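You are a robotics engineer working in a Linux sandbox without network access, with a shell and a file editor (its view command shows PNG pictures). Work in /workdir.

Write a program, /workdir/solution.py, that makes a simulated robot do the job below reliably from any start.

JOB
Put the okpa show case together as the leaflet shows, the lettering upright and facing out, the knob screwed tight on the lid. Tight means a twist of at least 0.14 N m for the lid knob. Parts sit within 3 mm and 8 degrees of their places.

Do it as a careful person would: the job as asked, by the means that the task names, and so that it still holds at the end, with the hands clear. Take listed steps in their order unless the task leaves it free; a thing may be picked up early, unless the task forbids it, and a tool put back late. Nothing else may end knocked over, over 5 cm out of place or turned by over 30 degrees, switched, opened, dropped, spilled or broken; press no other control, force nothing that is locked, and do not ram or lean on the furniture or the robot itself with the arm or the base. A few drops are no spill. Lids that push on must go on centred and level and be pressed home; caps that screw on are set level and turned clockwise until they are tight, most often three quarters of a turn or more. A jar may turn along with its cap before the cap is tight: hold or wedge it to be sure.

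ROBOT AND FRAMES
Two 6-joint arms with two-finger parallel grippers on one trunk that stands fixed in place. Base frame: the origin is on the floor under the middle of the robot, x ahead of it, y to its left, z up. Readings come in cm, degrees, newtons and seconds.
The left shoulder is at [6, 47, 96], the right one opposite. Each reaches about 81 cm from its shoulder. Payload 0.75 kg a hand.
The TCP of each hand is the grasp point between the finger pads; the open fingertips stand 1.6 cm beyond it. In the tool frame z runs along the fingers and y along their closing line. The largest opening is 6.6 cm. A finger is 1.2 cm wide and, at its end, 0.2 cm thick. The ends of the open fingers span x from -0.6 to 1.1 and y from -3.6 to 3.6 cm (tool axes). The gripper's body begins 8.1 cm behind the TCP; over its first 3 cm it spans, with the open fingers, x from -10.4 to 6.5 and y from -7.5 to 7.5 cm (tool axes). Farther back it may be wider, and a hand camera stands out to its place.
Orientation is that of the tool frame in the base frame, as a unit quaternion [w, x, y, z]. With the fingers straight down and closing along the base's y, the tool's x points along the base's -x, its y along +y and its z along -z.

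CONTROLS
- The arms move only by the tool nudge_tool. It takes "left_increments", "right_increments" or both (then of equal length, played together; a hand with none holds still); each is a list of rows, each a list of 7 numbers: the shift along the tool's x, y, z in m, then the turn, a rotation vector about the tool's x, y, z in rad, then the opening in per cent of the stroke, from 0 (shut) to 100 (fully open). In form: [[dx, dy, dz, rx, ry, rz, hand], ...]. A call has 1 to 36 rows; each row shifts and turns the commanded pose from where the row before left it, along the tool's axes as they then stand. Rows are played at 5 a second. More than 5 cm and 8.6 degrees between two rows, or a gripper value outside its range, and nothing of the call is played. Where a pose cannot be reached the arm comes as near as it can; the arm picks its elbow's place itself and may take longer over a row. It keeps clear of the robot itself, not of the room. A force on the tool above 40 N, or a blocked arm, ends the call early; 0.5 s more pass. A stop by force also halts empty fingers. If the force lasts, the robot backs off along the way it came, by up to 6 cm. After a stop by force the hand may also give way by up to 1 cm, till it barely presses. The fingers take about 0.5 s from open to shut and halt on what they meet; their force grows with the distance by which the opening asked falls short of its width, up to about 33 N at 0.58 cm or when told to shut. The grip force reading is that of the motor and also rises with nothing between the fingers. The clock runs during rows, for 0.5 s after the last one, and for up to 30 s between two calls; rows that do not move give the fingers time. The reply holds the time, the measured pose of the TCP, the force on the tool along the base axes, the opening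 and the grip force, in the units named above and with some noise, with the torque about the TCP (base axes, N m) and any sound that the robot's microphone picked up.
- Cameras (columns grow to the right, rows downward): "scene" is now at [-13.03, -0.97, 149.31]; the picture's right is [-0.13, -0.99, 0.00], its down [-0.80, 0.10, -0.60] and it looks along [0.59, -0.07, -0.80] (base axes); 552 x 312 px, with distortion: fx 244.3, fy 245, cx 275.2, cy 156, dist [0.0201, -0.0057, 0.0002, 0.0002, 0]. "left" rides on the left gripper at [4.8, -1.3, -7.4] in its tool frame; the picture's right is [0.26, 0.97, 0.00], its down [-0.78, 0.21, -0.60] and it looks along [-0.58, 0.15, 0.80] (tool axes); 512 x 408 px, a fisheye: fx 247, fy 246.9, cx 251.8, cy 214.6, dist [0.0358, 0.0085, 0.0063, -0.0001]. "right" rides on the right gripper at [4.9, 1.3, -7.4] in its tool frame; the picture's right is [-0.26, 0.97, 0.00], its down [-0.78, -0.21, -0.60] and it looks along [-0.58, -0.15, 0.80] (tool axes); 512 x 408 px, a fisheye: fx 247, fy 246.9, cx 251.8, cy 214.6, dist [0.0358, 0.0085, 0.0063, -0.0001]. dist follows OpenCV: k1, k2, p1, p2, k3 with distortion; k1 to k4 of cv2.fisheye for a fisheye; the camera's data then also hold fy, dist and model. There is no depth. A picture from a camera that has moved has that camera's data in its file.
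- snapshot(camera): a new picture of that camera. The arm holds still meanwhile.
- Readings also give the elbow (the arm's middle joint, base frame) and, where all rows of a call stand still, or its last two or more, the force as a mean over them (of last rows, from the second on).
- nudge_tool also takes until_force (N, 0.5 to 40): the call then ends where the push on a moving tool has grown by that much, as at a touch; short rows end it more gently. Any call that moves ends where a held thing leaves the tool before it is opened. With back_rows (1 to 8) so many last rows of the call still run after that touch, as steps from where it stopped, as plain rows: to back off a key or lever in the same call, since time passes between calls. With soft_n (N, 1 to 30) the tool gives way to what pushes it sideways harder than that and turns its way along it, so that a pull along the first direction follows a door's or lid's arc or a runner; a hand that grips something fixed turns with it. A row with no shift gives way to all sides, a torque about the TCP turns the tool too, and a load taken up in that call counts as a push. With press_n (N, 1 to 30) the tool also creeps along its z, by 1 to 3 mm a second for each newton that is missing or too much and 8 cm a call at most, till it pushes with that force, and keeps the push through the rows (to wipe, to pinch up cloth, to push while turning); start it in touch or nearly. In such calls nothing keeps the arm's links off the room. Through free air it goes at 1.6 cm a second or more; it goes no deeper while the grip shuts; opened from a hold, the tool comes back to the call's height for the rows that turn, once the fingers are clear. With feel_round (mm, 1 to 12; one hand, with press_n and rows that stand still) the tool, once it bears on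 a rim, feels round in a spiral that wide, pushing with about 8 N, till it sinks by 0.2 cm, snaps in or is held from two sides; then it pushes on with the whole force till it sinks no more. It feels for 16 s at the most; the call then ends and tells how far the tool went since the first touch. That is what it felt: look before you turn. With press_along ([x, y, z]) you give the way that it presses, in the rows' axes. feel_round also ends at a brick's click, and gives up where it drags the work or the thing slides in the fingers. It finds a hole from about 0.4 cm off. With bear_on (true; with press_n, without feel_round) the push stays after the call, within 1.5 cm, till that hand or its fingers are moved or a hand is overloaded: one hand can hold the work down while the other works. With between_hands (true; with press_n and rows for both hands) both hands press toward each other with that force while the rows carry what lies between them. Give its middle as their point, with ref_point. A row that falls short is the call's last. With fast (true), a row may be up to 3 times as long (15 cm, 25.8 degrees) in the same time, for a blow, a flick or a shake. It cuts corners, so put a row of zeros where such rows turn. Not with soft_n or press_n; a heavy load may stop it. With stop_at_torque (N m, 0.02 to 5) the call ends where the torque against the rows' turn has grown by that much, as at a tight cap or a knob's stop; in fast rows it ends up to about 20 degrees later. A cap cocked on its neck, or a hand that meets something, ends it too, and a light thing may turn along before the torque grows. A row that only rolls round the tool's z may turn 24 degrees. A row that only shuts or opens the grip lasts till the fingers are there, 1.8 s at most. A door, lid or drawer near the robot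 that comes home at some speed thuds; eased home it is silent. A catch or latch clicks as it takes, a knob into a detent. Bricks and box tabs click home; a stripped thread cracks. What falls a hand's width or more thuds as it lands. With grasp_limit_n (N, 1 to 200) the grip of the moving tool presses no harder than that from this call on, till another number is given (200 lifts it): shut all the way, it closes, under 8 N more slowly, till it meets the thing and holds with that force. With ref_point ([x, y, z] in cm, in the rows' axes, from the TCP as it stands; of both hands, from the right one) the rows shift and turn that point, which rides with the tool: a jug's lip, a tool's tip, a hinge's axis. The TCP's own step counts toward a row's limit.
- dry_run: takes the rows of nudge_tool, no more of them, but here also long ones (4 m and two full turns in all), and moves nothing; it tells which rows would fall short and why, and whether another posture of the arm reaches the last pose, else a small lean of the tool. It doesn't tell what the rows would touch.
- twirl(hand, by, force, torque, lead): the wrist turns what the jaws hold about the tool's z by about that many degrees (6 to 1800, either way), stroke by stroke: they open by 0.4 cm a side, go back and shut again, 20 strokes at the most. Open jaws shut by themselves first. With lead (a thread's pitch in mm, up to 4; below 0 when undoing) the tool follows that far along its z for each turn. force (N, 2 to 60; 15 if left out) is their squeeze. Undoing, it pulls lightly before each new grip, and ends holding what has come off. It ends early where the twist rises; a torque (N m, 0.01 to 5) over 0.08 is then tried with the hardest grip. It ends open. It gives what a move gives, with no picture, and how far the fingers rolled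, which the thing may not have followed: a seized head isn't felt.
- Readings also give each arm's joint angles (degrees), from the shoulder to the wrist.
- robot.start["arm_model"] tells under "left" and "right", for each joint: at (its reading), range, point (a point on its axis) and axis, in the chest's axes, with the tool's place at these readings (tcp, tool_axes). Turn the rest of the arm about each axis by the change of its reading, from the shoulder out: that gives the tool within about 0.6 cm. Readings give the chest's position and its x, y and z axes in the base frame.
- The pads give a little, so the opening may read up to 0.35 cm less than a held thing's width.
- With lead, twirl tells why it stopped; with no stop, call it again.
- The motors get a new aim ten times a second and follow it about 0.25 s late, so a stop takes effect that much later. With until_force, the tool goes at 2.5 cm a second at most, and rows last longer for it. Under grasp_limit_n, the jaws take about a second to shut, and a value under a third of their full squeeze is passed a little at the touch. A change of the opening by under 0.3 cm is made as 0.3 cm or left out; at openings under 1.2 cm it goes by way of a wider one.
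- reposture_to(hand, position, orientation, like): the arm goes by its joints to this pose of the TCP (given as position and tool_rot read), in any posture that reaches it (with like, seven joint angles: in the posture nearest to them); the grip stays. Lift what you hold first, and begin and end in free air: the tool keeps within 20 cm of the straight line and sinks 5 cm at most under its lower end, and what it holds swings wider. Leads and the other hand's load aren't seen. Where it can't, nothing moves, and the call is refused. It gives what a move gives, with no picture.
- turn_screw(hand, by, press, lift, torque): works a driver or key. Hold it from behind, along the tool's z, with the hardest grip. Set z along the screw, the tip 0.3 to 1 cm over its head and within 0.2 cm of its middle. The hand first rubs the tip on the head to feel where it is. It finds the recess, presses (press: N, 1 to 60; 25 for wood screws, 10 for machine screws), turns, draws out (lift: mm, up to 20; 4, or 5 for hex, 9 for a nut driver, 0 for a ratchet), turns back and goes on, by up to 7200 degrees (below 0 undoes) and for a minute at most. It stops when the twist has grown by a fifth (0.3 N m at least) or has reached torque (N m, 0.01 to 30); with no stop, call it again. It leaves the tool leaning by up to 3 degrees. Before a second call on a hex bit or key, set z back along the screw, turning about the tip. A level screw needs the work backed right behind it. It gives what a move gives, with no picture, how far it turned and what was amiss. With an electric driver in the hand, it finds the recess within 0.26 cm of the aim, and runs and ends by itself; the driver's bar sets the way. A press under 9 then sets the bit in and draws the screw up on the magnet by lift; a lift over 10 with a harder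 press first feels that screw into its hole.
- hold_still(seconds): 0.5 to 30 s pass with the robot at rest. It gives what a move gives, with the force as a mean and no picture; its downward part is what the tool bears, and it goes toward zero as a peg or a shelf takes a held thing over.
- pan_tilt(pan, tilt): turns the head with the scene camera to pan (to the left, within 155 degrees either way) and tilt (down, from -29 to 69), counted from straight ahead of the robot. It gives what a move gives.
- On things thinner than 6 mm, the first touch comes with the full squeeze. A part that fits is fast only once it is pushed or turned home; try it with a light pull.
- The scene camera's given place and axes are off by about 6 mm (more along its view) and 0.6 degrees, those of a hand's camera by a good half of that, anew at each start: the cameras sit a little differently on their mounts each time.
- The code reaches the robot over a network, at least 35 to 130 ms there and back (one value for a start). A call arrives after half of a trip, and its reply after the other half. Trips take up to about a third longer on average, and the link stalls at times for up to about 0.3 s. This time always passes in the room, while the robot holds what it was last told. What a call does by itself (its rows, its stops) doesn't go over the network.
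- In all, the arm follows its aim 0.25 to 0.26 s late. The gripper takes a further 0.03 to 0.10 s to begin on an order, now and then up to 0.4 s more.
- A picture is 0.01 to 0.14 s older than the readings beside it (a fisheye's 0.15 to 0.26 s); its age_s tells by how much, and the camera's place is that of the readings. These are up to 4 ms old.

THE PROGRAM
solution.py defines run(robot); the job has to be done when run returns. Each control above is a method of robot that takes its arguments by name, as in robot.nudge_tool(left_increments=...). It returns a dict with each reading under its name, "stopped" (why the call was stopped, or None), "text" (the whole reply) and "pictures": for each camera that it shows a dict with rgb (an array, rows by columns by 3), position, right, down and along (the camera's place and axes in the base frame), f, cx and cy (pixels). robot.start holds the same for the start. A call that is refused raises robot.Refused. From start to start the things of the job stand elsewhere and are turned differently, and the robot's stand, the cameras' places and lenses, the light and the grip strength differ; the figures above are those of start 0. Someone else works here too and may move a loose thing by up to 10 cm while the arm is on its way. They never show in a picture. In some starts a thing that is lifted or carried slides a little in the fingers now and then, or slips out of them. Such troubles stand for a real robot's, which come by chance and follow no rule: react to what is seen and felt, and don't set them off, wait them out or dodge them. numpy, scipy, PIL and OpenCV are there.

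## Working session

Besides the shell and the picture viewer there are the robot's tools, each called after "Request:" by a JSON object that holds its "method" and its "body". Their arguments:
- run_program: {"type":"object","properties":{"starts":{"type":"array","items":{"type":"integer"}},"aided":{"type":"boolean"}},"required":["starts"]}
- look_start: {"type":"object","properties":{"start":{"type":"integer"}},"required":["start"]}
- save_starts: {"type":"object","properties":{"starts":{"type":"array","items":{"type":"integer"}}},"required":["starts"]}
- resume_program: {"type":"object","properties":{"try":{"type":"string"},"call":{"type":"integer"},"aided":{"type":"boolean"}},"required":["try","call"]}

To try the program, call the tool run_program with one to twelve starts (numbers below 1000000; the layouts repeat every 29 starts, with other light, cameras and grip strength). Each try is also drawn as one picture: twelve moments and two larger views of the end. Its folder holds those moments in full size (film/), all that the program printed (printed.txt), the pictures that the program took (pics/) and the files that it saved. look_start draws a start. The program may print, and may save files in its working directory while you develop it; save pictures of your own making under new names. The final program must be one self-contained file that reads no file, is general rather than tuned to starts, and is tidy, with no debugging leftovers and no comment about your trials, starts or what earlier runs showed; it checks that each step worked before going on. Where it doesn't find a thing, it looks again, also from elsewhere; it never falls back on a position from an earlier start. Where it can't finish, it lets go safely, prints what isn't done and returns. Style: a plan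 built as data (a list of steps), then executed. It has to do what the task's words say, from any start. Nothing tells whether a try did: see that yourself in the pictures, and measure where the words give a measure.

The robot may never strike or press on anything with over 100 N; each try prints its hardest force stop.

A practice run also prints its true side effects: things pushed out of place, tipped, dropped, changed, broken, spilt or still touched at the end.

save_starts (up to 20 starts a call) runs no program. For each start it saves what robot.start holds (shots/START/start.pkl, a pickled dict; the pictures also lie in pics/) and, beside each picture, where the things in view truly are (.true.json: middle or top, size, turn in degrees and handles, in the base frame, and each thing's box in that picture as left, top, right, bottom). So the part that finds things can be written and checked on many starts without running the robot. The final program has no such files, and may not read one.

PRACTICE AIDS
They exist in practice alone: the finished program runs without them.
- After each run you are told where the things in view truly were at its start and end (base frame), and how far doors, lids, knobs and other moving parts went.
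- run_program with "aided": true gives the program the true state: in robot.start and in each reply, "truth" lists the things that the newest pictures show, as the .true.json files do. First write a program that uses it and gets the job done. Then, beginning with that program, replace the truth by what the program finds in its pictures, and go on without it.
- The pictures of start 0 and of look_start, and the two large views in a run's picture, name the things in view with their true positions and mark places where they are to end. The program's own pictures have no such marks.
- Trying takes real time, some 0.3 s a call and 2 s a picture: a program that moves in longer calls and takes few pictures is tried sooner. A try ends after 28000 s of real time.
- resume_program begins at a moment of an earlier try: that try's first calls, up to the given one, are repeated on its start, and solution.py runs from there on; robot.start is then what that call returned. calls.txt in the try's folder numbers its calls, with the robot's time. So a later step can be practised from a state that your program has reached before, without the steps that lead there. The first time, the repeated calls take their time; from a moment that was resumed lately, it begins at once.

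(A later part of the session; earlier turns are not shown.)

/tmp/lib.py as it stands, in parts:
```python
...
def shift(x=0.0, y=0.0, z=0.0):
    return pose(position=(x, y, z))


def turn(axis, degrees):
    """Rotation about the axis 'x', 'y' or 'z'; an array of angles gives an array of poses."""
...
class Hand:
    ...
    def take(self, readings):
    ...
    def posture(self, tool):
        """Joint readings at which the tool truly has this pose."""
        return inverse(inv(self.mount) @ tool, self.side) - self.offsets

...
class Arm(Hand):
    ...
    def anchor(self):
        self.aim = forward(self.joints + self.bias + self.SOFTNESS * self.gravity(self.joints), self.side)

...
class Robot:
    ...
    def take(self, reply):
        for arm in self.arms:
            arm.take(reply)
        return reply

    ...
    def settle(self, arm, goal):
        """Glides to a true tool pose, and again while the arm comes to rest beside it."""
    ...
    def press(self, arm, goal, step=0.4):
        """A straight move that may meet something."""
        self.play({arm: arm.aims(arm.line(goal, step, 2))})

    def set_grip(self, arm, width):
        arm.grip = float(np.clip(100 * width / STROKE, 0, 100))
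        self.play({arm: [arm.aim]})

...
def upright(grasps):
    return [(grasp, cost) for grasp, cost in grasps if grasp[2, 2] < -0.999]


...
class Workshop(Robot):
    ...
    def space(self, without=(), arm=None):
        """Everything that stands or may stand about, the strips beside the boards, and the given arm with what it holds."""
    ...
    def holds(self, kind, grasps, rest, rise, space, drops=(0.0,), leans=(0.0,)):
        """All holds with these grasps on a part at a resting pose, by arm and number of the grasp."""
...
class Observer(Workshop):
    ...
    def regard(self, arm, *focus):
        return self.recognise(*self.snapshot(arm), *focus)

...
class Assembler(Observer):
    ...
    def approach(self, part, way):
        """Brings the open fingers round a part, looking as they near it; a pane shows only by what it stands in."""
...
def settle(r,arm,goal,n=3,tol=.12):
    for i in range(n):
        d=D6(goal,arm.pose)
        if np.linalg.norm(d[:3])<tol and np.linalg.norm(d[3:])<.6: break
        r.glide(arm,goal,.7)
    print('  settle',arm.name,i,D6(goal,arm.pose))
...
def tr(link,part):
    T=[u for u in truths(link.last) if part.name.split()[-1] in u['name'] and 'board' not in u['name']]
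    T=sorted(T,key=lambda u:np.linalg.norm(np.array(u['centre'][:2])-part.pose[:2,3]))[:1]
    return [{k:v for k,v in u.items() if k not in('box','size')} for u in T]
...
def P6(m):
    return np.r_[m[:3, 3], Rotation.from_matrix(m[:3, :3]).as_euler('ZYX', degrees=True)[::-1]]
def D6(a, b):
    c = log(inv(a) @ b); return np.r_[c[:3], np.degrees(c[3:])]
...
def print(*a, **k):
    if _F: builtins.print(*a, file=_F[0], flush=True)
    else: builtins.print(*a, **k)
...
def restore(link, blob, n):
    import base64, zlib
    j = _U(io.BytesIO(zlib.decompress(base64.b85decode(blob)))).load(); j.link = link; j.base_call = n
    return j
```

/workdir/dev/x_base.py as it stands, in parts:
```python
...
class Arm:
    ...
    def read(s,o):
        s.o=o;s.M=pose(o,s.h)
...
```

```bash
cd /workdir && cat runs/029*/dev.txt | tail -60; cat dev/exp.sh; cat dev/common.py; cat dev/tail.py; cat build.sh
```

```text
pressed [ 0.8 -2.8  9.7]
roll 280 None j6 140.1 -139.4 f [-1.9  1.8  2.9] tq [-0.13, -0.04, 0.08] o 3.26 7.8 t 824.0 [33.22  4.9  95.15]
   truth [([32.8, 4.1, 94.6], -119.0, 0), ([32.8, 4.1, 92.3], 89.0, 0), ([32.9, 4.1, 75.3], 89.0, 0)] est [-0.02  0.    3.05] [-0.11  0.01 -0.23]
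roll -279.4 None j6 -139.4 139.2 f [ 1.5 -2.4  0.7] tq [0.02, 0.03, -0.08] o 5.37 0.1 t 829.4 [33.23  4.86 94.71]
   wide 24 l knob same 0.68 [-0.06  0.05 -0.11  0.11  0.17 -0.55]
   truth [([32.8, 4.1, 94.6], -119.0, 0), ([32.8, 4.1, 92.3], 89.0, 0), ([32.9, 4.1, 75.3], 89.0, 0)] est [-0.06  0.    3.05] [ 0.04 -0.08 -0.57]
shut 3.37 [-0.1  0.9 -0.1]
pressed [ 1.8 -2.1  7.5]
roll 280 None j6 139.9 -139.8 f [-0.8  0.5  3.1] tq [-0.11, 0.04, 0.05] o 3.37 9.5 t 838.9 [33.23  4.95 95.45]
   wide 30 l knob same 0.70 [ 0.04 -0.03 -0.13  0.03  0.13  1.55]
   truth [([32.9, 4.1, 94.5], -39.0, 0), ([32.9, 4.1, 92.3], 89.0, 0), ([32.9, 4.1, 75.3], 89.0, 0)] est [ 0.04 -0.09  3.04] [-0.04  0.11  0.19]
roll -280.0 None j6 -140.0 139.7 f [ 0.1 -0.3  1.6] tq [-0.01, 0.01, -0.03] o 5.34 0.0 t 843.6 [33.22  5.03 95.11]
   truth [([32.9, 4.1, 94.5], -39.0, 0), ([32.9, 4.1, 92.3], 89.0, 0), ([32.9, 4.1, 75.3], 89.0, 0)] est [ 0.03 -0.01  3.02] [-0.14  0.14 -0.25]
shut 3.33 [-1.6  2.8 -0.1]
pressed [ 2.1 -1.1  7.6]
roll 280 None j6 140.0 -140.0 f [ 0.5 -0.9  5.2] tq [0.12, -0.01, 0.07] o 3.33 8.4 t 853.1 [33.39  4.88 95.19]
   wide 38 l knob same 0.67 [-0.06  0.02 -0.19  0.25  0.21 -0.88]
   truth [([32.9, 4.1, 94.4], 42.0, 0), ([32.9, 4.1, 92.3], 89.0, 0), ([32.9, 4.1, 75.3], 89.0, 0)] est [0.03 0.01 3.02] [0.01 0.09 0.01]
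roll -280.1 None j6 -140.1 139.5 f [ 0.8 -0.5  0.7] tq [0.04, -0.03, -0.04] o 5.44 0.1 t 858.1 [33.33  4.91 94.95]
   wide 40 l lid same 0.90 [-0.04  0.13  0.17 -0.34 -0.31 -0.01]
   wide 40 l knob same 0.68 [-0.11  0.04 -0.21  0.1   0.41  0.39]
   truth [([32.9, 4.1, 94.4], 42.0, 0), ([32.9, 4.1, 92.3], 89.0, 0), ([32.9, 4.1, 75.3], 89.0, 0)] est [ 0.04 -0.01  3.02] [ 0.01 -0.05 -0.2 ]
shut 3.23 [-2.5  4.4  0.3]
pressed [ 1.  -2.1  7.6]
roll 280 None j6 139.9 -140.0 f [ 0.7 -2.5  5.2] tq [0.18, 0.02, 0.11] o 3.2 8.4 t 867.3 [33.37  4.94 95.03]
   wide 46 l lid same 0.89 [ 0.09  0.06  0.23  0.55 -0.1  -0.2 ]
   wide 46 l knob same 0.68 [-0.03  0.07 -0.23  0.22  0.31 -0.85]
   truth [([32.9, 4.1, 94.3], 126.0, 0), ([32.9, 4.1, 92.3], 89.0, 0), ([32.9, 4.1, 75.3], 89.0, 0)] est [0.   0.05 3.02] [-0.04  0.03 -0.11]
roll -280.1 None j6 -140.1 139.1 f [-0.3  0.1  0.7] tq [0.04, 0.04, -0.05] o 5.41 0.1 t 872.5 [33.3   5.06 94.84]
   wide 48 l lid same 0.90 [ 0.06  0.08  0.22  0.36 -0.26 -0.15]
   wide 48 l knob same 0.72 [-0.1   0.11 -0.36  0.32  0.42  0.4 ]
   truth [([32.9, 4.1, 94.3], 126.0, 0), ([32.9, 4.1, 92.3], 89.0, 0), ([32.9, 4.1, 75.3], 89.0, 0)] est [-0.04  0.02  3.02] [-0.06  0.01 -0.18]
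shut 3.3 [-0.8  1.5  0.1]
pressed [ 1.9 -2.4  8.8]
  !! 51 nudge_tool stopped in row 7 (left hand): the torque grew by the amount asked; the commanded pose is now the measured one ['stopped in row 7 (left hand): the torque grew by the amount asked; the commanded pose is now the measured one']
roll 280 stopped in row 7 (left hand): the torque grew by the amount asked; the commanded pose is now the measured one j6 139.5 58.6 f [ 1.2 -2.2  3.3] tq [0.02, 0.05, -0.19] o 3.2 9.2 t 878.7 [33.41  4.87 94.69]
   wide 53 l lid same 0.93 [ 0.1   0.06  0.37  0.38 -0.38 -0.76]
   wide 53 l knob same 0.63 [ 0.02  0.01 -0.28  0.21  0.13  0.19]
   truth [([33.0, 4.1, 94.3], 74.0, 0), ([33.0, 4.1, 92.3], 88.0, 0), ([32.9, 4.1, 75.3], 89.0, 0)] est [0.01 0.03 3.01] [-0.01  0.01 -0.38]
roll -1.1000000000000014 None j6 58.9 60.1 f [-1.9  2.4 -1.2] tq [-0.06, 0.01, -0.03] o 5.41 0.0 t 881.4 [33.43  5.03 94.73]
  !! 58 nudge_tool stopped in row 3 (left hand): the torque grew by the amount asked; the commanded pose is now the measured one ['stopped in row 3 (left hand): the torque grew by the amount asked; the commanded pose is now the measured one']
roll 100 stopped in row 3 (left hand): the torque grew by the amount asked; the commanded pose is now the measured one j6 60.6 58.9 f [-1.4  1.9 -0.2] tq [-0.34, 0.05, -0.15] o 3.16 33.6 t 886.0 [33.44  4.95 95.07]
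held [-0.24, 0.06, -0.14]
   wide 61 l top frame same 1.00 [ 0.02  0.06  0.03 -0.03 -0.18 -0.83]
   wide 61 l knob same 0.67 [-0.17  0.19 -0.26  0.27  0.16  0.09]
   truth [([32.9, 4.2, 94.3], 75.0, 0), ([32.9, 4.2, 92.3], 89.0, 0), ([32.9, 4.1, 75.3], 89.0, 0)] est [-0.02  0.01  3.  ] [ 0.14 -0.11 -0.02]
roll -0.8999999999999986 None j6 59.1 59.7 f [-0.8  0.4  0. ] tq [-0.07, 0.0, -0.06] o 5.37 0.0 t 890.2 [33.47  4.94 95.07]
  !! 65 nudge_tool stopped in row 3 (left hand): the torque grew by the amount asked; the commanded pose is now the measured one ['stopped in row 3 (left hand): the torque grew by the amount asked; the commanded pose is now the measured one']
roll 100 stopped in row 3 (left hand): the torque grew by the amount asked; the commanded pose is now the measured one j6 60.0 58.4 f [ 1.8 -2.5  1.7] tq [0.18, 0.08, -0.21] o 3.16 32.6 t 893.6 [33.59  4.98 95.05]
held [-0.19, 0.01, -0.07]
   wide 68 l lid same 0.90 [ 0.02  0.02  0.25  0.21 -0.39  0.14]
   wide 68 l knob same 0.64 [ 0.09  0.01 -0.31  0.15  0.21  0.29]
   truth [([32.9, 4.2, 94.3], 75.0, 0), ([32.9, 4.2, 92.3], 89.0, 0), ([32.9, 4.1, 75.3], 89.0, 0)] est [0.03 0.09 3.  ] [0.08 0.08 0.03]
roll -1.2999999999999972 None j6 58.7 60.0 f [ 0.8 -1.   0.9] tq [0.02, 0.02, -0.06] o 5.37 0.1 t 897.8 [33.57  5.04 95.08]
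  !! 72 nudge_tool stopped in row 3 (left hand): the torque grew by the amount asked; the commanded pose is now the measured one ['stopped in row 3 (left hand): the torque grew by the amount asked; the commanded pose is now the measured one']
roll 100 stopped in row 3 (left hand): the torque grew by the amount asked; the commanded pose is now the measured one j6 60.1 58.8 f [-0.2  0.5  0.3] tq [-0.2, -0.03, -0.13] o 3.16 32.7 t 901.0 [33.62  5.02 95.08]
held [-0.22, -0.01, -0.05]
   wide 75 l lid same 0.91 [ 0.03  0.08  0.3   0.28 -0.18 -0.41]
   wide 75 l knob same 0.61 [-0.07  0.04 -0.25  0.23  0.09  0.22]
   truth [([33.0, 4.2, 94.3], 75.0, 0), ([33.0, 4.2, 92.3], 89.0, 0), ([32.9, 4.1, 75.3], 89.0, 0)] est [0.02 0.05 3.  ] [ 0.17 -0.02 -0.03]
#!/bin/bash
# exp.sh RUNDIR CALL EXP: development build that starts from a saved state
cd /workdir
python3 - "$1" "$2" <<'P' > /tmp/blob.py
import sys,zlib,base64
print('BLOB=%r;CALL=%s'%(base64.b85encode(zlib.compress(open(f'runs/{sys.argv[1]}/state{sys.argv[2]}.pkl','rb').read())),sys.argv[2]))
P
./build.sh /tmp/blob.py $3
def truths(o):
    out=[]
    for t in o.get('truth') or []:
        if 'size' in t and not any(u['name']==t['name'] and u['centre']==t['centre'] for u in out): out.append(t)
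    return out
def aided_things(r):
    w=r.world;T=truths(r.link.start);table=Thing(w,'table',None,shift(0,0,74),spread(.001,.001,.05,.01,.01,.01))
    out={}
    def add(n,t,sh,yaw=0): out[n]=Thing(w,n,table,flat(*t['centre'][:2],t['foot_top_z'][0]-74,t['yaw']+yaw),spread(.05,.05,.05,.05,.05,.4),sh)
    g=lambda n:[t for t in T if t['name']==n]
    for n,k,sh in(('plinth','show case plinth',plinth_shape()),('frame','top frame',frame_shape()),('lid','show case lid',lid_shape()),('knob','lid knob',knob_shape()),('front','lettered pane',pane_shape(LONG_PANE)),('back','long plain pane',pane_shape(LONG_PANE))):
        if g(k): add(n,g(k)[0],sh)
    for i,t in enumerate(sorted(g('corner post'),key=lambda t:t['centre'][1])): add(f'post{i}',t,post_shape())
    for i,t in enumerate(sorted(g('short pane'),key=lambda t:t['centre'][0])): add(f'short{i}',t,pane_shape(SHORT_PANE))
    out['table']=table
    return out
def jgo(r,arm,*tools):
    for t in tools: assert stretch(t,arm.side)<59.8,(stretch(t,arm.side),P6(t))
    r.follow({arm:paced([inverse(arm.read,arm.side)]+[arm.posture(t) for t in tools],arm.side)})
def at(x,y,z,az=0,tilt=0,roll=0): return shift(x,y,z)@pointing(az,tilt,roll)
def settle(r,arm,goal,n=3,tol=.12):
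    for i in range(n):
        d=D6(goal,arm.pose)
        if np.linalg.norm(d[:3])<tol and np.linalg.norm(d[3:])<.6: break
        r.glide(arm,goal,.7)
    print('  settle',arm.name,i,D6(goal,arm.pose))
def r2(d): d=np.radians(d);return np.array([[np.cos(d),-np.sin(d)],[np.sin(d),np.cos(d)]])
def aided_init(j,T,tight=False):
    g=lambda n:[t for t in T if t['name']==n];w=j.world;cov=spread(.1,.1,.02,.03,.03,.6)
    ps=sorted(g('corner post'),key=lambda t:t['centre'][1]);ya=ps[0]['yaw']
    L=np.mean([p['centre'][:2] for p in ps],0)-r2(ya)@[12.55,1.5];w.put(j.boards[0],j.table,flat(*L,0,ya),cov)
    p=g('lettered pane')[0];yb=p['yaw']+90;R=np.array(p['centre'][:2])-r2(yb)@[3.6,0];w.put(j.boards[1],j.table,flat(*R,0,yb),cov)
    for n,x in(('show case plinth',j.plinth),('top frame',j.frame),('show case lid',j.lid),('lid knob',j.knob)):
        t=g(n)[0];w.put(x,j.table,flat(*t['centre'][:2],t['foot_top_z'][0]-74,t['yaw']),cov)
    w.put(j.leaflet,j.table,flat((L[0]+R[0])/2+21,(L[1]+R[1])/2,0,0),cov)
def describe(t):
    if t is None: return 'NONE'
    def gs(h):
        g=h.grasp;return '%s tilt %.0f%s at %s c%.1f%s'%(h.arm.name[0],np.degrees(np.arccos(-g[2,2].clip(-1,1))),'^' if g[2,0]>.01 else '',np.round(g[:3,3],1),h.cost,' drop %.0f'%h.drop if h.drop else '')
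    return '%-13s cost %.1f seat %s | '%(t.part.name,t.cost,None if t.seat is None else np.round(t.seat[:2,3],1))+gs(t.pick)+(' c%.1f d%.0f'%(t.place.cost,t.place.drop) if t.relay is None else ' => '+gs(t.place)+' via %s'%np.round(P6(t.relay)[[0,1,5]]))
def tr(link,part):
    T=[u for u in truths(link.last) if part.name.split()[-1] in u['name'] and 'board' not in u['name']]
    T=sorted(T,key=lambda u:np.linalg.norm(np.array(u['centre'][:2])-part.pose[:2,3]))[:1]
    return [{k:v for k,v in u.items() if k not in('box','size')} for u in T]
def errs(j,T):
    out='';g=lambda n:[t for t in T if t['name']==n]
    for x,n,dy in((j.boards[0],'post board',90),(j.boards[1],'pane board',90),(j.plinth,'show case plinth',0),(j.frame,'top frame',0),(j.lid,'show case lid',0),(j.knob,'lid knob',None)):
        if not x.present: out+=' %s:LOST'%n.split()[-1][:3];continue
        if not g(n): continue
        t=g(n)[0];d=np.linalg.norm(x.pose[:2,3]-t['centre'][:2]);a=0 if dy is None else wrap(heading(x.pose)-t['yaw']-dy,180)
        out+=' %s %.1f,%.0f%s'%(n.replace('show case ','')[:3],d,a,' BAD' if d>2.5 or abs(a)>6 else '')
    return out


# ---- development harness
import pickle, time, os, traceback
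np.set_printoptions(precision=2, suppress=True, linewidth=190)
class Logged:
    def __init__(s, r):
        s.r = r; s.start = r.start; s.Refused = r.Refused; s.log = [('start', {}, r.start)]; s.truth = {}; s.note(r.start)
    def note(s, o):
        s.last = o
        for t in o.get('truth') or []: pass
    def __getattr__(s, n):
        def f(**k):
            o = getattr(s.r, n)(**k); s.log.append((n, k, o)); s.note(o)
            odd = [l for l in o['text'].split('\n') if not l.startswith(('t:', 'left_', 'right_', 'chest', 'head')) and 'allow a turn' not in l]
            if odd and n != 'snapshot' and VERBOSE: print('  !!', len(s.log) - 1, n, o['stopped'], odd)
            return o
        return f
VERBOSE = True
SEEN = []
def _seen(self, picture, camera, thing, result):
    n = len(LINK.log) - 1
    if result is None:
        SEEN.append((n, camera.name, thing.name, None, None, False)); return
    SEEN.append((n, camera.name, thing.name, picture.project(apply(inv(result.camera), result.probe.point)), result.found, result.good))
    if VERBOSE > 1 or not result.good: print('   see', n, camera.name[0], thing.name, '%.2f %d' % (result.share, result.found.sum()), result.good)
def _jumped(self, camera, thing, jump, best):
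    print('   wide', len(LINK.log) - 1, camera.name[0], thing.name, 'same' if jump is thing.local else 'JUMP', '%.2f' % best.share, D6(thing.pose, camera.pose @ inv(best.camera)))
World.seen, World.jumped = _seen, _jumped
def P6(m):
    return np.r_[m[:3, 3], Rotation.from_matrix(m[:3, :3]).as_euler('ZYX', degrees=True)[::-1]]
def D6(a, b):
    c = log(inv(a) @ b); return np.r_[c[:3], np.degrees(c[3:])]
def S6(c):
    return np.sqrt(np.diag(c)) * [1, 1, 1, 57.3, 57.3, 57.3]
import builtins
_F = []
def print(*a, **k):
    if _F: builtins.print(*a, file=_F[0], flush=True)
    else: builtins.print(*a, **k)
_run = run
def run(robot):
    global LINK
    _F.append(open('dev.txt', 'w'))
    LINK = Logged(robot)
    try: globals().get('main', _run)(LINK)
    except Exception as e: print(traceback.format_exc()); builtins.print(len(LINK.log) - 1, repr(e)[:150])
    finally: pickle.dump(dict(log=LINK.log, seen=SEEN), open('log.pkl', 'wb'))
def done(job, step):
    print('DONE', len(LINK.log) - 1, step.task, 'cpu %.0f' % time.process_time())
    for p in job.parts:
        if p.seat is not None and not hasattr(p, 'told'): p.told = 1; print('  truth', tr(LINK, p), P6(p.pose))
    checkpoint(job)
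def troubled(job, step, trouble):
    print('TROUBLE', len(LINK.log) - 1, [f.name for f in traceback.extract_tb(trouble.__traceback__)][1:])
    builtins.print(len(LINK.log) - 1, step.task[:22], '-', str(trouble)[:70])
    checkpoint(job)

import sys, io, types
class _U(pickle.Unpickler):
    def find_class(s, m, n): return globals()[n] if m == 'sol' else super().find_class(m, n)
def checkpoint(j):
    mod = sys.modules.setdefault('sol', types.ModuleType('sol'))
    for n, c in list(globals().items()):
        if isinstance(c, type) and c.__module__ in (__name__, 'sol'): c.__module__ = 'sol'; setattr(mod, n, c)
    link, j.link = j.link, None
    n = len(link.log) - 1 + getattr(j, 'base_call', 0)
    pickle.dump(j, open(f'state{n}.pkl', 'wb')); j.link = link
    pass
def restore(link, blob, n):
    import base64, zlib
    j = _U(io.BytesIO(zlib.decompress(base64.b85decode(blob)))).load(); j.link = link; j.base_call = n
    return j
#!/bin/bash
# build.sh EXPERIMENT : development build
cd /workdir
cat src/c*.py dev/common.py "$@" dev/tail.py > solution.py
python3 -m py_compile solution.py
```

```bash
cd /workdir && cat > dev/k6.py <<'E'
def roll(job, arm, by, step, **options):
    count = int(np.ceil(abs(by) / step))
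    before = arm.joints[5]
    reply = job.take(job.link.nudge_tool(**{arm.name + '_increments': [[0, 0, 0, 0, 0, float(np.radians(by / count)), arm.grip]] * count + [[0] * 6 + [arm.grip]] * 3}, **options))
    arm.aim = arm.aim @ turn('z', by)
    if reply['stopped']: arm.anchor()
    print('roll', by, reply['stopped'], 'j6', before, arm.joints[5], 'f', arm.force, 'twist %.3f' % -(np.array(reply[arm.name + '_ft_torque']) @ arm.read[:3, 2]), 'o', arm.opening, reply[arm.name + '_gripper_force'], 't', reply['t'], arm.read[:3, 3])
    return reply['stopped']
def main(link):
    job = restore(link, BLOB, CALL); knob = job.knob
    ways = job.holds(knob.kind, upright(knob.kind.grasps), knob.pose, 0, job.space([knob])).values()
    way = min(ways, key=lambda way: way.cost + abs(way.arm.posture(way.tool(knob.pose))[5] - 20 * way.arm.side) / 100)
    arm = way.arm
    job.approach(knob, way)
    def tool(j6):
        t = way.tool(knob.pose)
        return t @ turn('z', j6 + arm.side * arm.posture(t)[5])
    def show():
        job.regard(arm, knob)
        print('   truth', [(t['centre'], t['yaw'], t['tilt']) for p in (knob, job.lid, job.plinth) for t in tr(link, p)], 'est', P6(knob.local)[:3], D6(knob.pose @ shift(z=way.grasp[2, 3]), arm.pose)[:3])
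    for stroke in range(8):
        now = -arm.side * arm.joints[5]
        roll(job, arm, -140 - now, 24)
        show()
        job.settle(arm, tool(-140))
        arm.grip = 0.0
        job.take(link.nudge_tool(**{arm.name + '_increments': [[0] * 7] * 2}, grasp_limit_n=10))
        job.press(arm, shift(z=-0.3) @ arm.pose)
        stop = roll(job, arm, 280, 16 if stroke < 5 else 9, stop_at_torque=0.08)
        if stop: break
        job.set_grip(arm, 5.4)
    job.set_grip(arm, 5.4)
    show()
    for k in range(3): roll(job, arm, -3, 3)
    for k in range(5): roll(job, arm, 2, 3)
    job.settle(arm, tool(-arm.side * arm.joints[5]))
    arm.grip = 0.0
    job.take(link.nudge_tool(**{arm.name + '_increments': [[0] * 7] * 2}, grasp_limit_n=200))
    job.press(arm, shift(z=-0.3) @ arm.pose)
    for k in range(30):
        roll(job, arm, 1.5, 3)
        if k % 3 == 2: show()
    job.set_grip(arm, 5.4)
    show()
E
dev/exp.sh 028_start71 449 dev/k6.py
```

```text
(no output)
```

Request:
{"method": "resume_program", "body": {"try": "028_start71", "call": 449, "aided": true}}

```text
start 71: the program ran to its end; ended at 947 s after 103 calls; force stops 0; side effects: none; picture: runs/030_start71/film.png
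truly, at the start (base frame, cm): show case plinth middle [47.4, 4.2, 75.3], turned 81.0 degrees; corner post middle [54.3, 46.0, 82.6], turned 90.0 degrees; corner post middle [54.4, 40.0, 82.6], turned -90.0 degrees; corner post middle [54.4, 34.0, 82.6], turned -180.0 degrees; corner post middle [54.4, 28.0, 82.6], turned 0.0 degrees; top frame middle [36.4, 35.4, 75.8], turned -90.0 degrees; lettered pane middle [46.7, -30.8, 81.2], turned -96.0 degrees; short pane middle [50.4, -31.2, 81.2], turned -96.0 degrees; short pane middle [54.1, -31.6, 81.2], turned -96.0 degrees; long plain pane middle [57.7, -31.9, 81.2], turned -96.0 degrees; show case lid middle [35.3, -29.7, 76.8], turned -96.0 degrees; lid knob middle [36.4, 34.9, 76.1], turned 90.0 degrees; pane board middle [43.1, -30.5, 75.5], turned -96.0 degrees; yellow t-shirt middle [60.0, 64.4, 77.5], its own corners (two of the hem, then the upper outer ends) [[59.5, 56.3, 74.2], [57.7, 63.9, 74.1], [69.8, 66.0, 74.1], [52.7, 58.3, 74.3]], the middle of its top edge [65.3, 73.6, 74.2], 17% lying open
truly, at the end (base frame, cm): show case plinth middle [32.9, 4.1, 75.3], turned 89.0 degrees; corner post middle [40.8, -7.6, 82.3], turned 89.0 degrees; corner post middle [24.8, -7.3, 82.3], turned -1.0 degrees; corner post middle [25.1, 15.7, 82.3], turned -91.0 degrees; top frame middle [32.9, 4.1, 90.2], turned 89.0 degrees; lettered pane middle [24.9, 4.3, 82.9], turned -91.0 degrees; short pane middle [32.7, -7.4, 82.9], turned -1.0 degrees; show case lid middle [32.9, 4.2, 92.3], turned 88.0 degrees; lid knob middle [32.9, 4.2, 94.3], turned 74.0 degrees; pane board middle [43.1, -30.5, 75.5], turned -96.0 degrees; post board middle [41.9, 35.4, 75.3], turned -90.0 degrees
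```

```bash
cd /workdir && grep -v wide runs/030*/dev.txt | cut -c1-220 | tail -72
```

```text
  at grasp [-0.05  0.    0.11 -0.09 -0.15 -0.3 ] [0.12 0.05 0.08 0.33 0.24 0.98]
roll -117.6 None j6 22.4 140.1 f [-0.4  1.3  0.1] twist -0.079 o 5.37 0.0 t 799.1 [33.42  4.81 94.68]
   truth [([32.8, 4.1, 94.7], 76.0, 0), ([32.8, 4.1, 92.3], 89.0, 0), ([32.9, 4.1, 75.3], 89.0, 0)] est [-0.14 -0.02  3.06] [ 0.27 -0.07 -0.72]
roll 280 None j6 139.7 -139.9 f [-0.6  1.1  2.8] twist 0.069 o 3.2 7.9 t 809.8 [33.1   4.91 95.36]
roll -279.9 None j6 -139.9 138.8 f [-1.1  1.1 -0.5] twist -0.069 o 5.41 0.0 t 814.5 [32.99  5.05 95.02]
   truth [([32.8, 4.2, 94.7], 160.0, 0), ([32.8, 4.2, 92.3], 89.0, 0), ([32.9, 4.1, 75.3], 89.0, 0)] est [-0.12 -0.02  3.06] [-0.2  -0.   -0.37]
roll 280 None j6 139.8 -139.9 f [-1.1  0.8  4.7] twist 0.121 o 3.23 9.4 t 824.6 [33.3   4.93 95.24]
roll -280.0 None j6 -140.0 139.4 f [-0.1  0.2  0.8] twist -0.021 o 5.44 0.0 t 829.6 [33.19  5.02 94.93]
   truth [([32.8, 4.1, 94.6], -120.0, 0), ([32.8, 4.1, 92.3], 89.0, 0), ([32.9, 4.1, 75.3], 89.0, 0)] est [-0.13 -0.02  3.05] [-0.03  0.14 -0.45]
roll 280 None j6 139.9 -139.7 f [ 1.  -1.6  5.9] twist 0.081 o 3.37 8.7 t 840.1 [33.33  4.81 95.47]
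roll -279.7 None j6 -139.7 139.2 f [ 1.6 -1.6  1.2] twist -0.028 o 5.34 0.0 t 845.3 [33.21  4.86 95.19]
   see 29 l knob 0.26 19 False
   truth [([32.8, 4.1, 94.5], -40.0, 0), ([32.8, 4.1, 92.3], 89.0, 0), ([32.9, 4.1, 75.3], 89.0, 0)] est [-0.12 -0.02  3.05] [ 0.04 -0.04 -0.19]
roll 280 None j6 139.2 -140.6 f [ 0.9 -0.8  7.3] twist 0.089 o 3.33 8.5 t 855.2 [33.21  4.84 95.07]
roll -280.6 None j6 -140.6 139.0 f [-0.4  2.   0.5] twist -0.041 o 5.44 0.0 t 860.2 [33.2   4.94 94.76]
   truth [([32.8, 4.1, 94.4], 41.0, 0), ([32.8, 4.1, 92.3], 89.0, 0), ([32.9, 4.1, 75.3], 89.0, 0)] est [-0.09  0.04  3.05] [-0.01  0.01 -0.36]
roll 280 None j6 139.8 -140.0 f [-0.4  0.1  1.3] twist 0.083 o 3.2 7.8 t 870.9 [33.21  4.83 95.03]
roll -280.3 None j6 -140.3 139.4 f [0.1 1.3 0.7] twist -0.022 o 5.41 0.0 t 875.6 [33.16  4.92 94.71]
   truth [([32.8, 4.1, 94.3], 125.0, 0), ([32.8, 4.1, 92.3], 89.0, 0), ([32.9, 4.1, 75.3], 89.0, 0)] est [-0.04  0.03  3.04] [-0.05 -0.02 -0.32]
  !! 47 nudge_tool stopped in row 5 (left hand): the torque grew by the amount asked; the commanded pose is now the measured one ['stopped in row 5 (left hand): the torque grew by the amount asked; the commanded pose is 
roll 280 stopped in row 5 (left hand): the torque grew by the amount asked; the commanded pose is now the measured one j6 139.9 105.3 f [ 2.  -3.3  3.6] twist -0.091 o 3.23 8.9 t 883.8 [33.27  4.85 94.79]
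   truth [([32.8, 4.1, 94.3], 88.0, 0), ([32.8, 4.1, 92.3], 89.0, 0), ([32.9, 4.1, 75.3], 89.0, 0)] est [ 0.06 -0.02  3.04] [ 0.03 -0.05 -0.21]
roll -3 None j6 105.4 108.7 f [-0.1  1.3 -0.6] twist -0.050 o 5.41 0.0 t 887.0 [33.23  4.96 94.81]
roll -3 None j6 108.7 111.3 f [ 1.3 -2.6  0.2] twist -0.049 o 5.41 0.0 t 888.4 [33.3   4.88 94.72]
roll -3 None j6 111.3 114.6 f [-0.6  0.8  0. ] twist -0.051 o 5.41 0.1 t 889.7 [33.19  5.   94.77]
roll 2 None j6 114.6 113.5 f [ 0.  -0.6 -0.6] twist 0.078 o 5.41 0.0 t 891.1 [33.21  4.97 94.77]
roll 2 None j6 113.5 111.3 f [-1.   1.  -0.2] twist 0.049 o 5.41 0.0 t 892.4 [33.2   4.94 94.78]
roll 2 None j6 111.3 109.6 f [0.4 0.5 1.1] twist 0.060 o 5.41 0.0 t 893.8 [33.22  4.91 94.79]
roll 2 None j6 109.6 107.2 f [-0.4 -0.1  0.1] twist 0.042 o 5.41 0.1 t 895.1 [33.22  4.84 94.76]
roll 2 None j6 107.2 105.6 f [0.7 0.  0.6] twist 0.048 o 5.41 0.1 t 896.5 [33.28  4.94 94.76]
roll 1.5 None j6 106.3 105.9 f [ 1.6 -1.6  5.4] twist 0.233 o 3.2 32.7 t 902.4 [33.24  5.06 95.09]
roll 1.5 None j6 105.9 104.4 f [ 1.3 -2.4  7.2] twist 0.253 o 3.2 33.2 t 903.7 [33.23  5.08 95.09]
roll 1.5 None j6 104.4 102.9 f [ 1.6 -2.9  7.8] twist 0.245 o 3.2 32.4 t 905.1 [33.23  5.08 95.09]
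   truth [([32.7, 4.2, 94.3], 84.0, 0), ([32.7, 4.2, 92.3], 89.0, 0), ([32.9, 4.1, 75.3], 89.0, 0)] est [-0.01 -0.02  3.04] [0.05 0.   0.08]
roll 1.5 None j6 102.9 101.2 f [-0.8  0.   3.7] twist 0.306 o 3.2 33.5 t 906.7 [33.21  5.1  95.09]
roll 1.5 None j6 101.2 100.1 f [-2.8  2.8  1.4] twist 0.259 o 3.2 33.0 t 908.1 [33.21  5.11 95.08]
roll 1.5 None j6 100.1 98.4 f [ 1.8 -3.9  8. ] twist 0.307 o 3.2 33.1 t 909.4 [33.24  5.09 95.07]
   truth [([32.7, 4.2, 94.3], 80.0, 0), ([32.7, 4.2, 92.3], 89.0, 0), ([32.9, 4.1, 75.3], 89.0, 0)] est [-0.15  0.17  3.03] [ 0.1  -0.01  0.06]
roll 1.5 None j6 98.4 97.2 f [-2.9  3.5  1.9] twist 0.265 o 3.2 32.6 t 911.2 [33.22  5.13 95.08]
roll 1.5 None j6 97.2 95.4 f [-1.5 -0.1  5.1] twist 0.315 o 3.2 32.7 t 912.5 [33.24  5.1  95.08]
roll 1.5 None j6 95.4 94.1 f [-0.9 -1.8  6.3] twist 0.283 o 3.2 33.4 t 913.9 [33.25  5.11 95.08]
   truth [([32.7, 4.3, 94.3], 75.0, 0), ([32.7, 4.3, 92.3], 88.0, 0), ([32.9, 4.1, 75.3], 89.0, 0)] est [-0.04  0.18  3.03] [ 0.03 -0.    0.1 ]
roll 1.5 None j6 94.1 92.8 f [ 1.5 -1.9  7. ] twist 0.507 o 3.2 32.5 t 915.6 [33.26  5.12 95.08]
roll 1.5 None j6 92.8 91.8 f [ 0.4 -3.9  6.6] twist 0.664 o 3.2 33.6 t 916.9 [33.37  5.15 95.08]
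roll 1.5 None j6 91.8 90.0 f [-1.6 -0.3  2.1] twist 0.741 o 3.2 32.7 t 918.3 [33.34  5.17 95.06]
   truth [([32.8, 4.3, 94.4], 74.0, 0), ([32.8, 4.3, 92.3], 88.0, 0), ([32.9, 4.1, 75.3], 89.0, 0)] est [-0.02  0.17  3.03] [0.02 0.01 0.05]
roll 1.5 None j6 90.0 88.7 f [-2.1  0.   2.6] twist 0.710 o 3.2 33.0 t 920.0 [33.35  5.13 95.04]
roll 1.5 None j6 88.7 87.5 f [-0.1 -2.7  5.7] twist 0.708 o 3.2 32.7 t 921.4 [33.31  5.13 95.03]
roll 1.5 None j6 87.5 85.5 f [ 1.3 -3.9  6.9] twist 0.614 o 3.23 32.5 t 922.7 [33.27  5.1  95.02]
   truth [([32.8, 4.3, 94.4], 73.0, 0), ([32.8, 4.3, 92.3], 88.0, 0), ([32.9, 4.1, 75.3], 89.0, 0)] est [-0.03  0.13  3.03] [-0.01 -0.05 -0.01]
roll 1.5 None j6 85.5 84.1 f [-0.8 -0.7  3.5] twist 0.646 o 3.23 32.5 t 924.4 [33.24  5.09 95.03]
roll 1.5 None j6 84.1 82.5 f [-3.6  0.3  2.2] twist 0.550 o 3.26 33.1 t 925.8 [33.19  5.09 95.04]
roll 1.5 None j6 82.5 80.7 f [ 1.8 -4.5  9.2] twist 0.551 o 3.26 33.0 t 927.1 [33.21  5.06 95.03]
   see 85 l knob 0.39 26 False
   truth [([32.9, 4.3, 94.4], 73.0, 0), ([32.9, 4.3, 92.3], 87.0, 0), ([32.9, 4.1, 75.3], 89.0, 0)] est [-0.02  0.1   3.03] [-0.16 -0.1  -0.34]
roll 1.5 None j6 80.7 79.4 f [-0.7 -2.1  3.9] twist 0.526 o 3.26 32.9 t 928.8 [33.13  5.07 95.03]
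roll 1.5 None j6 79.4 78.0 f [ 0.4 -1.3  5.4] twist 0.487 o 3.26 33.2 t 930.2 [33.11  5.06 95.03]
roll 1.5 None j6 78.0 75.6 f [-0.1 -2.6  6.1] twist 0.183 o 3.23 33.0 t 931.5 [33.05  5.06 95.02]
   truth [([32.9, 4.3, 94.3], 74.0, 0), ([32.9, 4.3, 92.3], 88.0, 0), ([32.9, 4.1, 75.3], 89.0, 0)] est [-0.01  0.06  3.03] [-0.26 -0.22 -0.06]
roll 1.5 None j6 75.6 74.0 f [-0.1 -2.3  6. ] twist 0.202 o 3.2 33.2 t 933.2 [33.06  5.03 95.02]
roll 1.5 None j6 74.0 72.6 f [ 2.3 -4.1  8.3] twist 0.201 o 3.2 32.9 t 934.6 [33.07  5.01 95.01]
roll 1.5 None j6 72.6 71.3 f [-1.3 -1.7  5.2] twist 0.180 o 3.16 32.5 t 936.0 [33.03  5.05 95.02]
   truth [([33.0, 4.3, 94.3], 74.0, 0), ([33.0, 4.3, 92.3], 88.0, 0), ([32.9, 4.1, 75.3], 89.0, 0)] est [0.02 0.09 3.03] [-0.41 -0.23 -0.04]
roll 1.5 None j6 71.3 69.9 f [ 0.3 -1.5  6.3] twist 0.250 o 3.16 32.0 t 937.8 [32.98  5.01 95.01]
roll 1.5 None j6 69.9 68.3 f [ 0.  -2.7  7.5] twist 0.223 o 3.13 31.5 t 939.1 [32.97  5.   95.01]
roll 1.5 None j6 68.3 67.0 f [-1.1 -2.6  7.7] twist 0.392 o 3.13 31.2 t 940.5 [32.96  5.   95.01]
   truth [([33.1, 4.2, 94.3], 74.0, 0), ([33.1, 4.2, 92.3], 88.0, 0), ([32.9, 4.1, 75.3], 89.0, 0)] est [-0.02  0.09  3.02] [-0.51 -0.29 -0.03]
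roll 1.5 None j6 67.0 65.8 f [-0.3 -1.8  7.8] twist 0.363 o 3.13 31.3 t 942.3 [32.95  5.   95.02]
roll 1.5 None j6 65.8 64.4 f [-0.4 -2.   6.6] twist 0.402 o 3.09 30.6 t 943.6 [32.94  5.   95.02]
roll 1.5 None j6 64.4 62.7 f [-0.1 -2.1  7.7] twist 0.431 o 3.09 30.3 t 945.0 [32.93  4.99 95.02]
   truth [([33.1, 4.2, 94.4], 73.0, 0), ([33.1, 4.2, 92.3], 87.0, 0), ([32.9, 4.1, 75.3], 89.0, 0)] est [-0.01  0.1   3.02] [-0.66 -0.3  -0.01]
   truth [([32.9, 4.2, 94.3], 74.0, 0), ([32.9, 4.2, 92.3], 88.0, 0), ([32.9, 4.1, 75.3], 89.0, 0)] est [-0.04  0.13  3.02] [-0.47 -0.11  0.  ]
```

```bash
cd /workdir && cat src/c4_world.py; grep -n "def knob_kind" -A16 src/c6_planning.py; grep -n "KNOB_SEAT\s*=\|KNOB_SEAT," src/*.py | head; grep -n "def upright" -A5 src/*.py; grep -n "def between" -A10 src/*.py; grep -n "^def turn" -A8 src/*.py
```

```text
# ----------------------------------------------------------------------------- estimate of the room

class Thing:
    """A frame that rides on its parent, with six entries in the world's covariance."""
    stray = spread(0.3, 0.3, 0, 0, 0, 1)

    def __init__(self, world, name, parent, local, covariance, shape=None):
        self.world, self.name, self.parent, self.local, self.shape = world, name, parent, local, shape
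        self.at, self.lost = world.enrol(self, covariance), False

    @property
    def present(self):
        return not self.lost and (self.parent is None or self.parent.present)

    @property
    def pose(self):
        return self.local if self.parent is None else self.parent.pose @ self.local

    def jacobian(self):
        out = np.zeros((6, len(self.world.covariance))) if self.parent is None else self.parent.jacobian()
        out[:, self.at] += adjoint(self.pose)
        return out

    def correct(self, change):
        self.local = self.local @ exp(change)

    @property
    def screens(self):
        return self.shape.screens if self.shape else []

    def solids(self):
        return [box_planes(*box) @ inv(self.pose) for box in self.screens] if self.present else []

    def guesses(self, share):
        """Other places on its parent to try when only this share of its edges is found where it should be."""
        return []


class Hand:
    """The true tool frame: the read joint angles plus lasting offsets and backlash."""
    OFFSET, PLAY, PLAY_TRAVEL = 2.0, np.array([0.17, 0.08, 0.08, 0.15, 0.12, 0.2]), np.array([0.5, 10, 10, 1, 3, 0.5])
    stray = np.diag(np.radians(np.r_[np.zeros(6), 2.5 * PLAY]) ** 2)
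    present = True

    def __init__(self, world, name, readings):
        self.world, self.name, self.side, self.shape = world, name, 1 if name == 'left' else -1, None
        self.base = Thing(world, name + ' base', None, shift(*shoulder(self.side)), spread(0.15, 0.15, 0.15, 0.15, 0.15, 0.15))
        self.at, self.joints = world.enrol(self, np.zeros((12, 12))), None
        self.forget()
        self.take(readings)

    def forget(self):
        self.errors = np.zeros(12)
        self.world.reset(self, np.diag(np.radians(np.r_[[self.OFFSET] * 6, self.PLAY]) ** 2))

    def take(self, readings):
        w, *xyz = readings[self.name + '_tool_rot']
        self.read = pose(Rotation.from_quat([*xyz, w]).as_matrix(), readings[self.name + '_position'])
        self.opening = readings[self.name + '_opening']
        self.force = np.array(readings[self.name + '_contact_force'])  # DEV
        joints = np.delete(np.array(readings[self.name + '_joint angles'], float), 2)
        if self.joints is not None:
            self.slacken(np.maximum(np.abs(joints - self.joints) - 0.11, 0))
        self.joints = joints

    def slacken(self, travel):
        """Joints that have moved forget their backlash, and their offsets drift a little."""
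        keep, covariance = np.r_[np.ones(6), np.exp(-travel / self.PLAY_TRAVEL)], self.world.covariance
        self.errors *= keep
        covariance[self.at] *= keep[:, None]
        covariance[:, self.at] *= keep
        covariance[self.at, self.at] += np.diag(np.radians(1) ** 2 * np.r_[0.015 ** 2 * travel, self.PLAY ** 2 * (1 - keep[6:] ** 2)])

    @property
    def offsets(self):
        return self.errors[:6] + self.errors[6:]

    @property
    def mount(self):
        return self.base.pose @ shift(*-shoulder(self.side))

    def frames(self, postures):
        """True poses of the links at these joint readings."""
        mount = self.mount
        return [mount @ link for link in links(postures + self.offsets, self.side)]

    @property
    def pose(self):
        return self.frames(self.joints)[-1] @ inv(forward(self.joints, self.side)) @ self.read

    def posture(self, tool):
        """Joint readings at which the tool truly has this pose."""
        return inverse(inv(self.mount) @ tool, self.side) - self.offsets

    def jacobian(self):
        out = self.base.jacobian()
        out[:, self.at] = np.tile(screws(self.joints + self.offsets, self.side), 2)
        return out

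    def correct(self, change):
        self.errors = self.errors + np.degrees(change)

    def solids(self):
        back, forearm = inv(self.pose), inv(self.frames(self.joints)[2])
        hulls = [ConvexHull(finger_corners(self.opening, side)).equations - [0, 0, 0, 0.1] for side in (1, -1)]
        hulls += [box_planes(*box) for box in BODY_BOXES]
        return [planes @ back for planes in hulls] + [box_planes(*block(17, 3.5, -3.5, 3.5, x=15)) @ forearm]


CONVINCING = 0.88


class World:
    """One Kalman filter over the arms' errors, the cameras' mounts and the poses of all things."""

    def __init__(self):
        self.members, self.covariance = [], np.zeros((0, 0))

    def enrol(self, member, covariance):
        at = slice(len(self.covariance), len(self.covariance) + len(covariance))
        self.covariance = np.pad(self.covariance, (0, len(covariance)))
        self.covariance[at, at] = covariance
        self.members.append(member)
        return at

    def relation(self, frame, base):
        """Pose of a frame in another, and how it changes with the state."""
        return inv(base.pose) @ frame.pose, adjoint(inv(frame.pose)) @ (frame.jacobian() - base.jacobian())

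    def doubt(self, frame, base, slack=0.0):
        jacobian = self.relation(frame, base)[1]
        return jacobian @ (self.covariance + slack) @ jacobian.T + spread(*[0.003] * 6)

    def slack(self, *members):
        """A covariance for what these members may have strayed unnoticed."""
        out = np.zeros_like(self.covariance)
        for member in filter(None, members):
            out[member.at, member.at] = member.stray
        return out

    def fuse(self, frame, base, measured, information, slope=np.zeros(6)):
        """Takes in a measured pose of a frame in another."""
        total = np.zeros(len(self.covariance))
        for _ in range(3):
            now, jacobian = self.relation(frame, base)
            gain = self.covariance @ jacobian.T @ np.linalg.inv(np.eye(6) + information @ jacobian @ self.covariance @ jacobian.T)
            change = gain @ (slope + information @ (jacobian @ total - log(inv(measured) @ now))) - total
            for member in self.members:
                member.correct(change[member.at])
            total += change
        self.covariance -= gain @ information @ jacobian @ self.covariance
        self.covariance = (self.covariance + self.covariance.T) / 2

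    def attach(self, thing, parent, axes=np.eye(4)):
        """From now on the thing rides on this parent, where it is; its own axes may be laid anew."""
        local, jacobian = self.relation(thing, parent)
        mapping = np.eye(len(self.covariance))
        mapping[thing.at] = adjoint(inv(axes)) @ jacobian
        self.covariance = mapping @ self.covariance @ mapping.T
        thing.parent, thing.local = parent, local @ axes

    def reset(self, member, covariance):
        self.covariance[member.at] = self.covariance[:, member.at] = 0
        self.covariance[member.at, member.at] = covariance

    def put(self, thing, parent, local, covariance):
        """Forgets where the thing was and starts from this guess."""
        self.reset(thing, covariance)
        thing.parent, thing.local, thing.lost = parent, local, False

    def loosen(self, thing, covariance):
        self.covariance[thing.at, thing.at] += covariance

    def solids(self, frame=np.eye(4), without=None):
        """All that blocks the view, in a frame with this pose."""
        return [planes @ frame for member in self.members if member is not without for planes in member.solids()]

    def measure(self, picture, camera, thing, local, slack=0.0):
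        """Matches the thing's edges in a picture, supposing it to be near this place on its parent."""
        at = thing.parent.pose @ local
        solids = self.solids(at, thing) + [box_planes(*box) for box in thing.shape.screens]
        return match(picture, thing.shape, inv(at) @ camera.pose, self.doubt(camera, thing, slack), solids)

    def observe(self, picture, camera, thing):
        """Refines the estimate with the thing's edges; where they fit badly, it looks wider and at other places."""
        best = self.measure(picture, camera, thing, thing.local)
        if best is not None:
            slack, bar, jump = self.slack(thing, camera.parent), best.evidence, None
            for local, penalty in [(thing.local, 3)] * int(best.share < CONVINCING) + [(guess, 6) for guess in thing.guesses(best.share)]:
                other = self.measure(picture, camera, thing, local, slack)
                if other is not None and other.good and other.share > thing.shape.share + 0.15 and other.evidence - penalty > bar:
                    best, bar, jump = other, other.evidence - penalty, local
            if jump is not None:
                self.jumped(camera, thing, jump, best)  # DEV
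                leap = log(inv(jump) @ thing.local)
                thing.local, self.covariance = jump, self.covariance + slack
                self.loosen(thing, np.outer(leap, leap) / 4)
        if best is not None and best.good:
            self.fuse(camera, thing, best.camera, best.information, best.slope)
        self.seen(picture, camera, thing, best)  # DEV
        return best is not None and best.good

    def in_view(self, picture, camera, thing):
        """How many points on the thing's edges this picture should show."""
        probe = probes(thing.shape, inv(thing.pose) @ camera.pose, picture, self.solids(thing.pose))
        return 0 if probe is None else len(probe.point)
208:def knob_kind():
209-    """Seen from straight above, the knob does not show how it leans in the fingers."""
210-    grasps = [(down_to(0.45, slant), 2 * cost) for slant, cost in slants(range(0, 360, 18), range(0, 51, 10), 30)]
211-    return make_kind(knob_shape(), grasps, 2 * KNOB_RADIUS, 5.4, 0.5, STUD_TOP - THREAD_START, 10.0, [(0, 0)],
212-                     stacked(oblong(1.5, 1.5), -1.6, 0.6, 2.5), pivots=(0,))
213-
214-
215-@dataclass
216-class Hold:
217-    """A way for one arm to have a part in hand where it rests: let go this far above, and leave by this move."""
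218-    arm: Arm
219-    grasp: np.ndarray
220-    cost: float
221-    exit: np.ndarray
222-    drop: float = 0.0
223-    lean: float = 0.0
224-
src/c6_planning.py:292:KNOB_SEAT = shift(z=THREAD_START)
src/c8_job.py:214:                 job(knob, lid_seat @ KNOB_SEAT, 1, np.inf)]
src/c8_job.py:216:        jobs += 3 * [[(side, from_above, shift(z=2) @ lid_seat @ KNOB_SEAT, extra) for side, extra in ((1, 0), (-1, 0.7))]]
src/c6_planning.py:296:def upright(grasps):
src/c6_planning.py-297-    return [(grasp, cost) for grasp, cost in grasps if grasp[2, 2] < -0.999]
src/c6_planning.py-298-
src/c6_planning.py-299-
src/c6_planning.py-300-def reach_cost(side, grasps, places):
src/c6_planning.py-301-    """For each place (an array of poses) a rough cost of having a part in hand there, from the wrist's reach alone."""
src/c1_geometry.py:106:def between(a, b, step=1.0, angle=3.0):
src/c1_geometry.py-107-    """Poses on the straight way from a (left out) to b."""
src/c1_geometry.py-108-    distance, degrees = apart(a, b)
src/c1_geometry.py-109-    count = int(max(1, np.ceil(distance / step), np.ceil(degrees / angle)))
src/c1_geometry.py-110-    return [a @ exp(log(inv(a) @ b) * (i + 1) / count) for i in range(count)]
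src/c1_geometry.py-111-
src/c1_geometry.py-112-
src/c1_geometry.py-113-def heading(m):
src/c1_geometry.py-114-    return np.degrees(np.arctan2(m[1, 0], m[0, 0]))
src/c1_geometry.py-115-
src/c1_geometry.py-116-
src/c1_geometry.py:43:def turn(axis, degrees):
src/c1_geometry.py-44-    """Rotation about the axis 'x', 'y' or 'z'; an array of angles gives an array of poses."""
src/c1_geometry.py-45-    angle = np.radians(degrees)
src/c1_geometry.py-46-    i, j = {'x': (1, 2), 'y': (2, 0), 'z': (0, 1)}[axis]
src/c1_geometry.py-47-    out = np.tile(np.eye(4), np.shape(angle) + (1, 1))
src/c1_geometry.py-48-    out[..., i, i] = out[..., j, j] = np.cos(angle)
src/c1_geometry.py-49-    out[..., j, i], out[..., i, j] = np.sin(angle), -np.sin(angle)
src/c1_geometry.py-50-    return out
src/c1_geometry.py-51-
```

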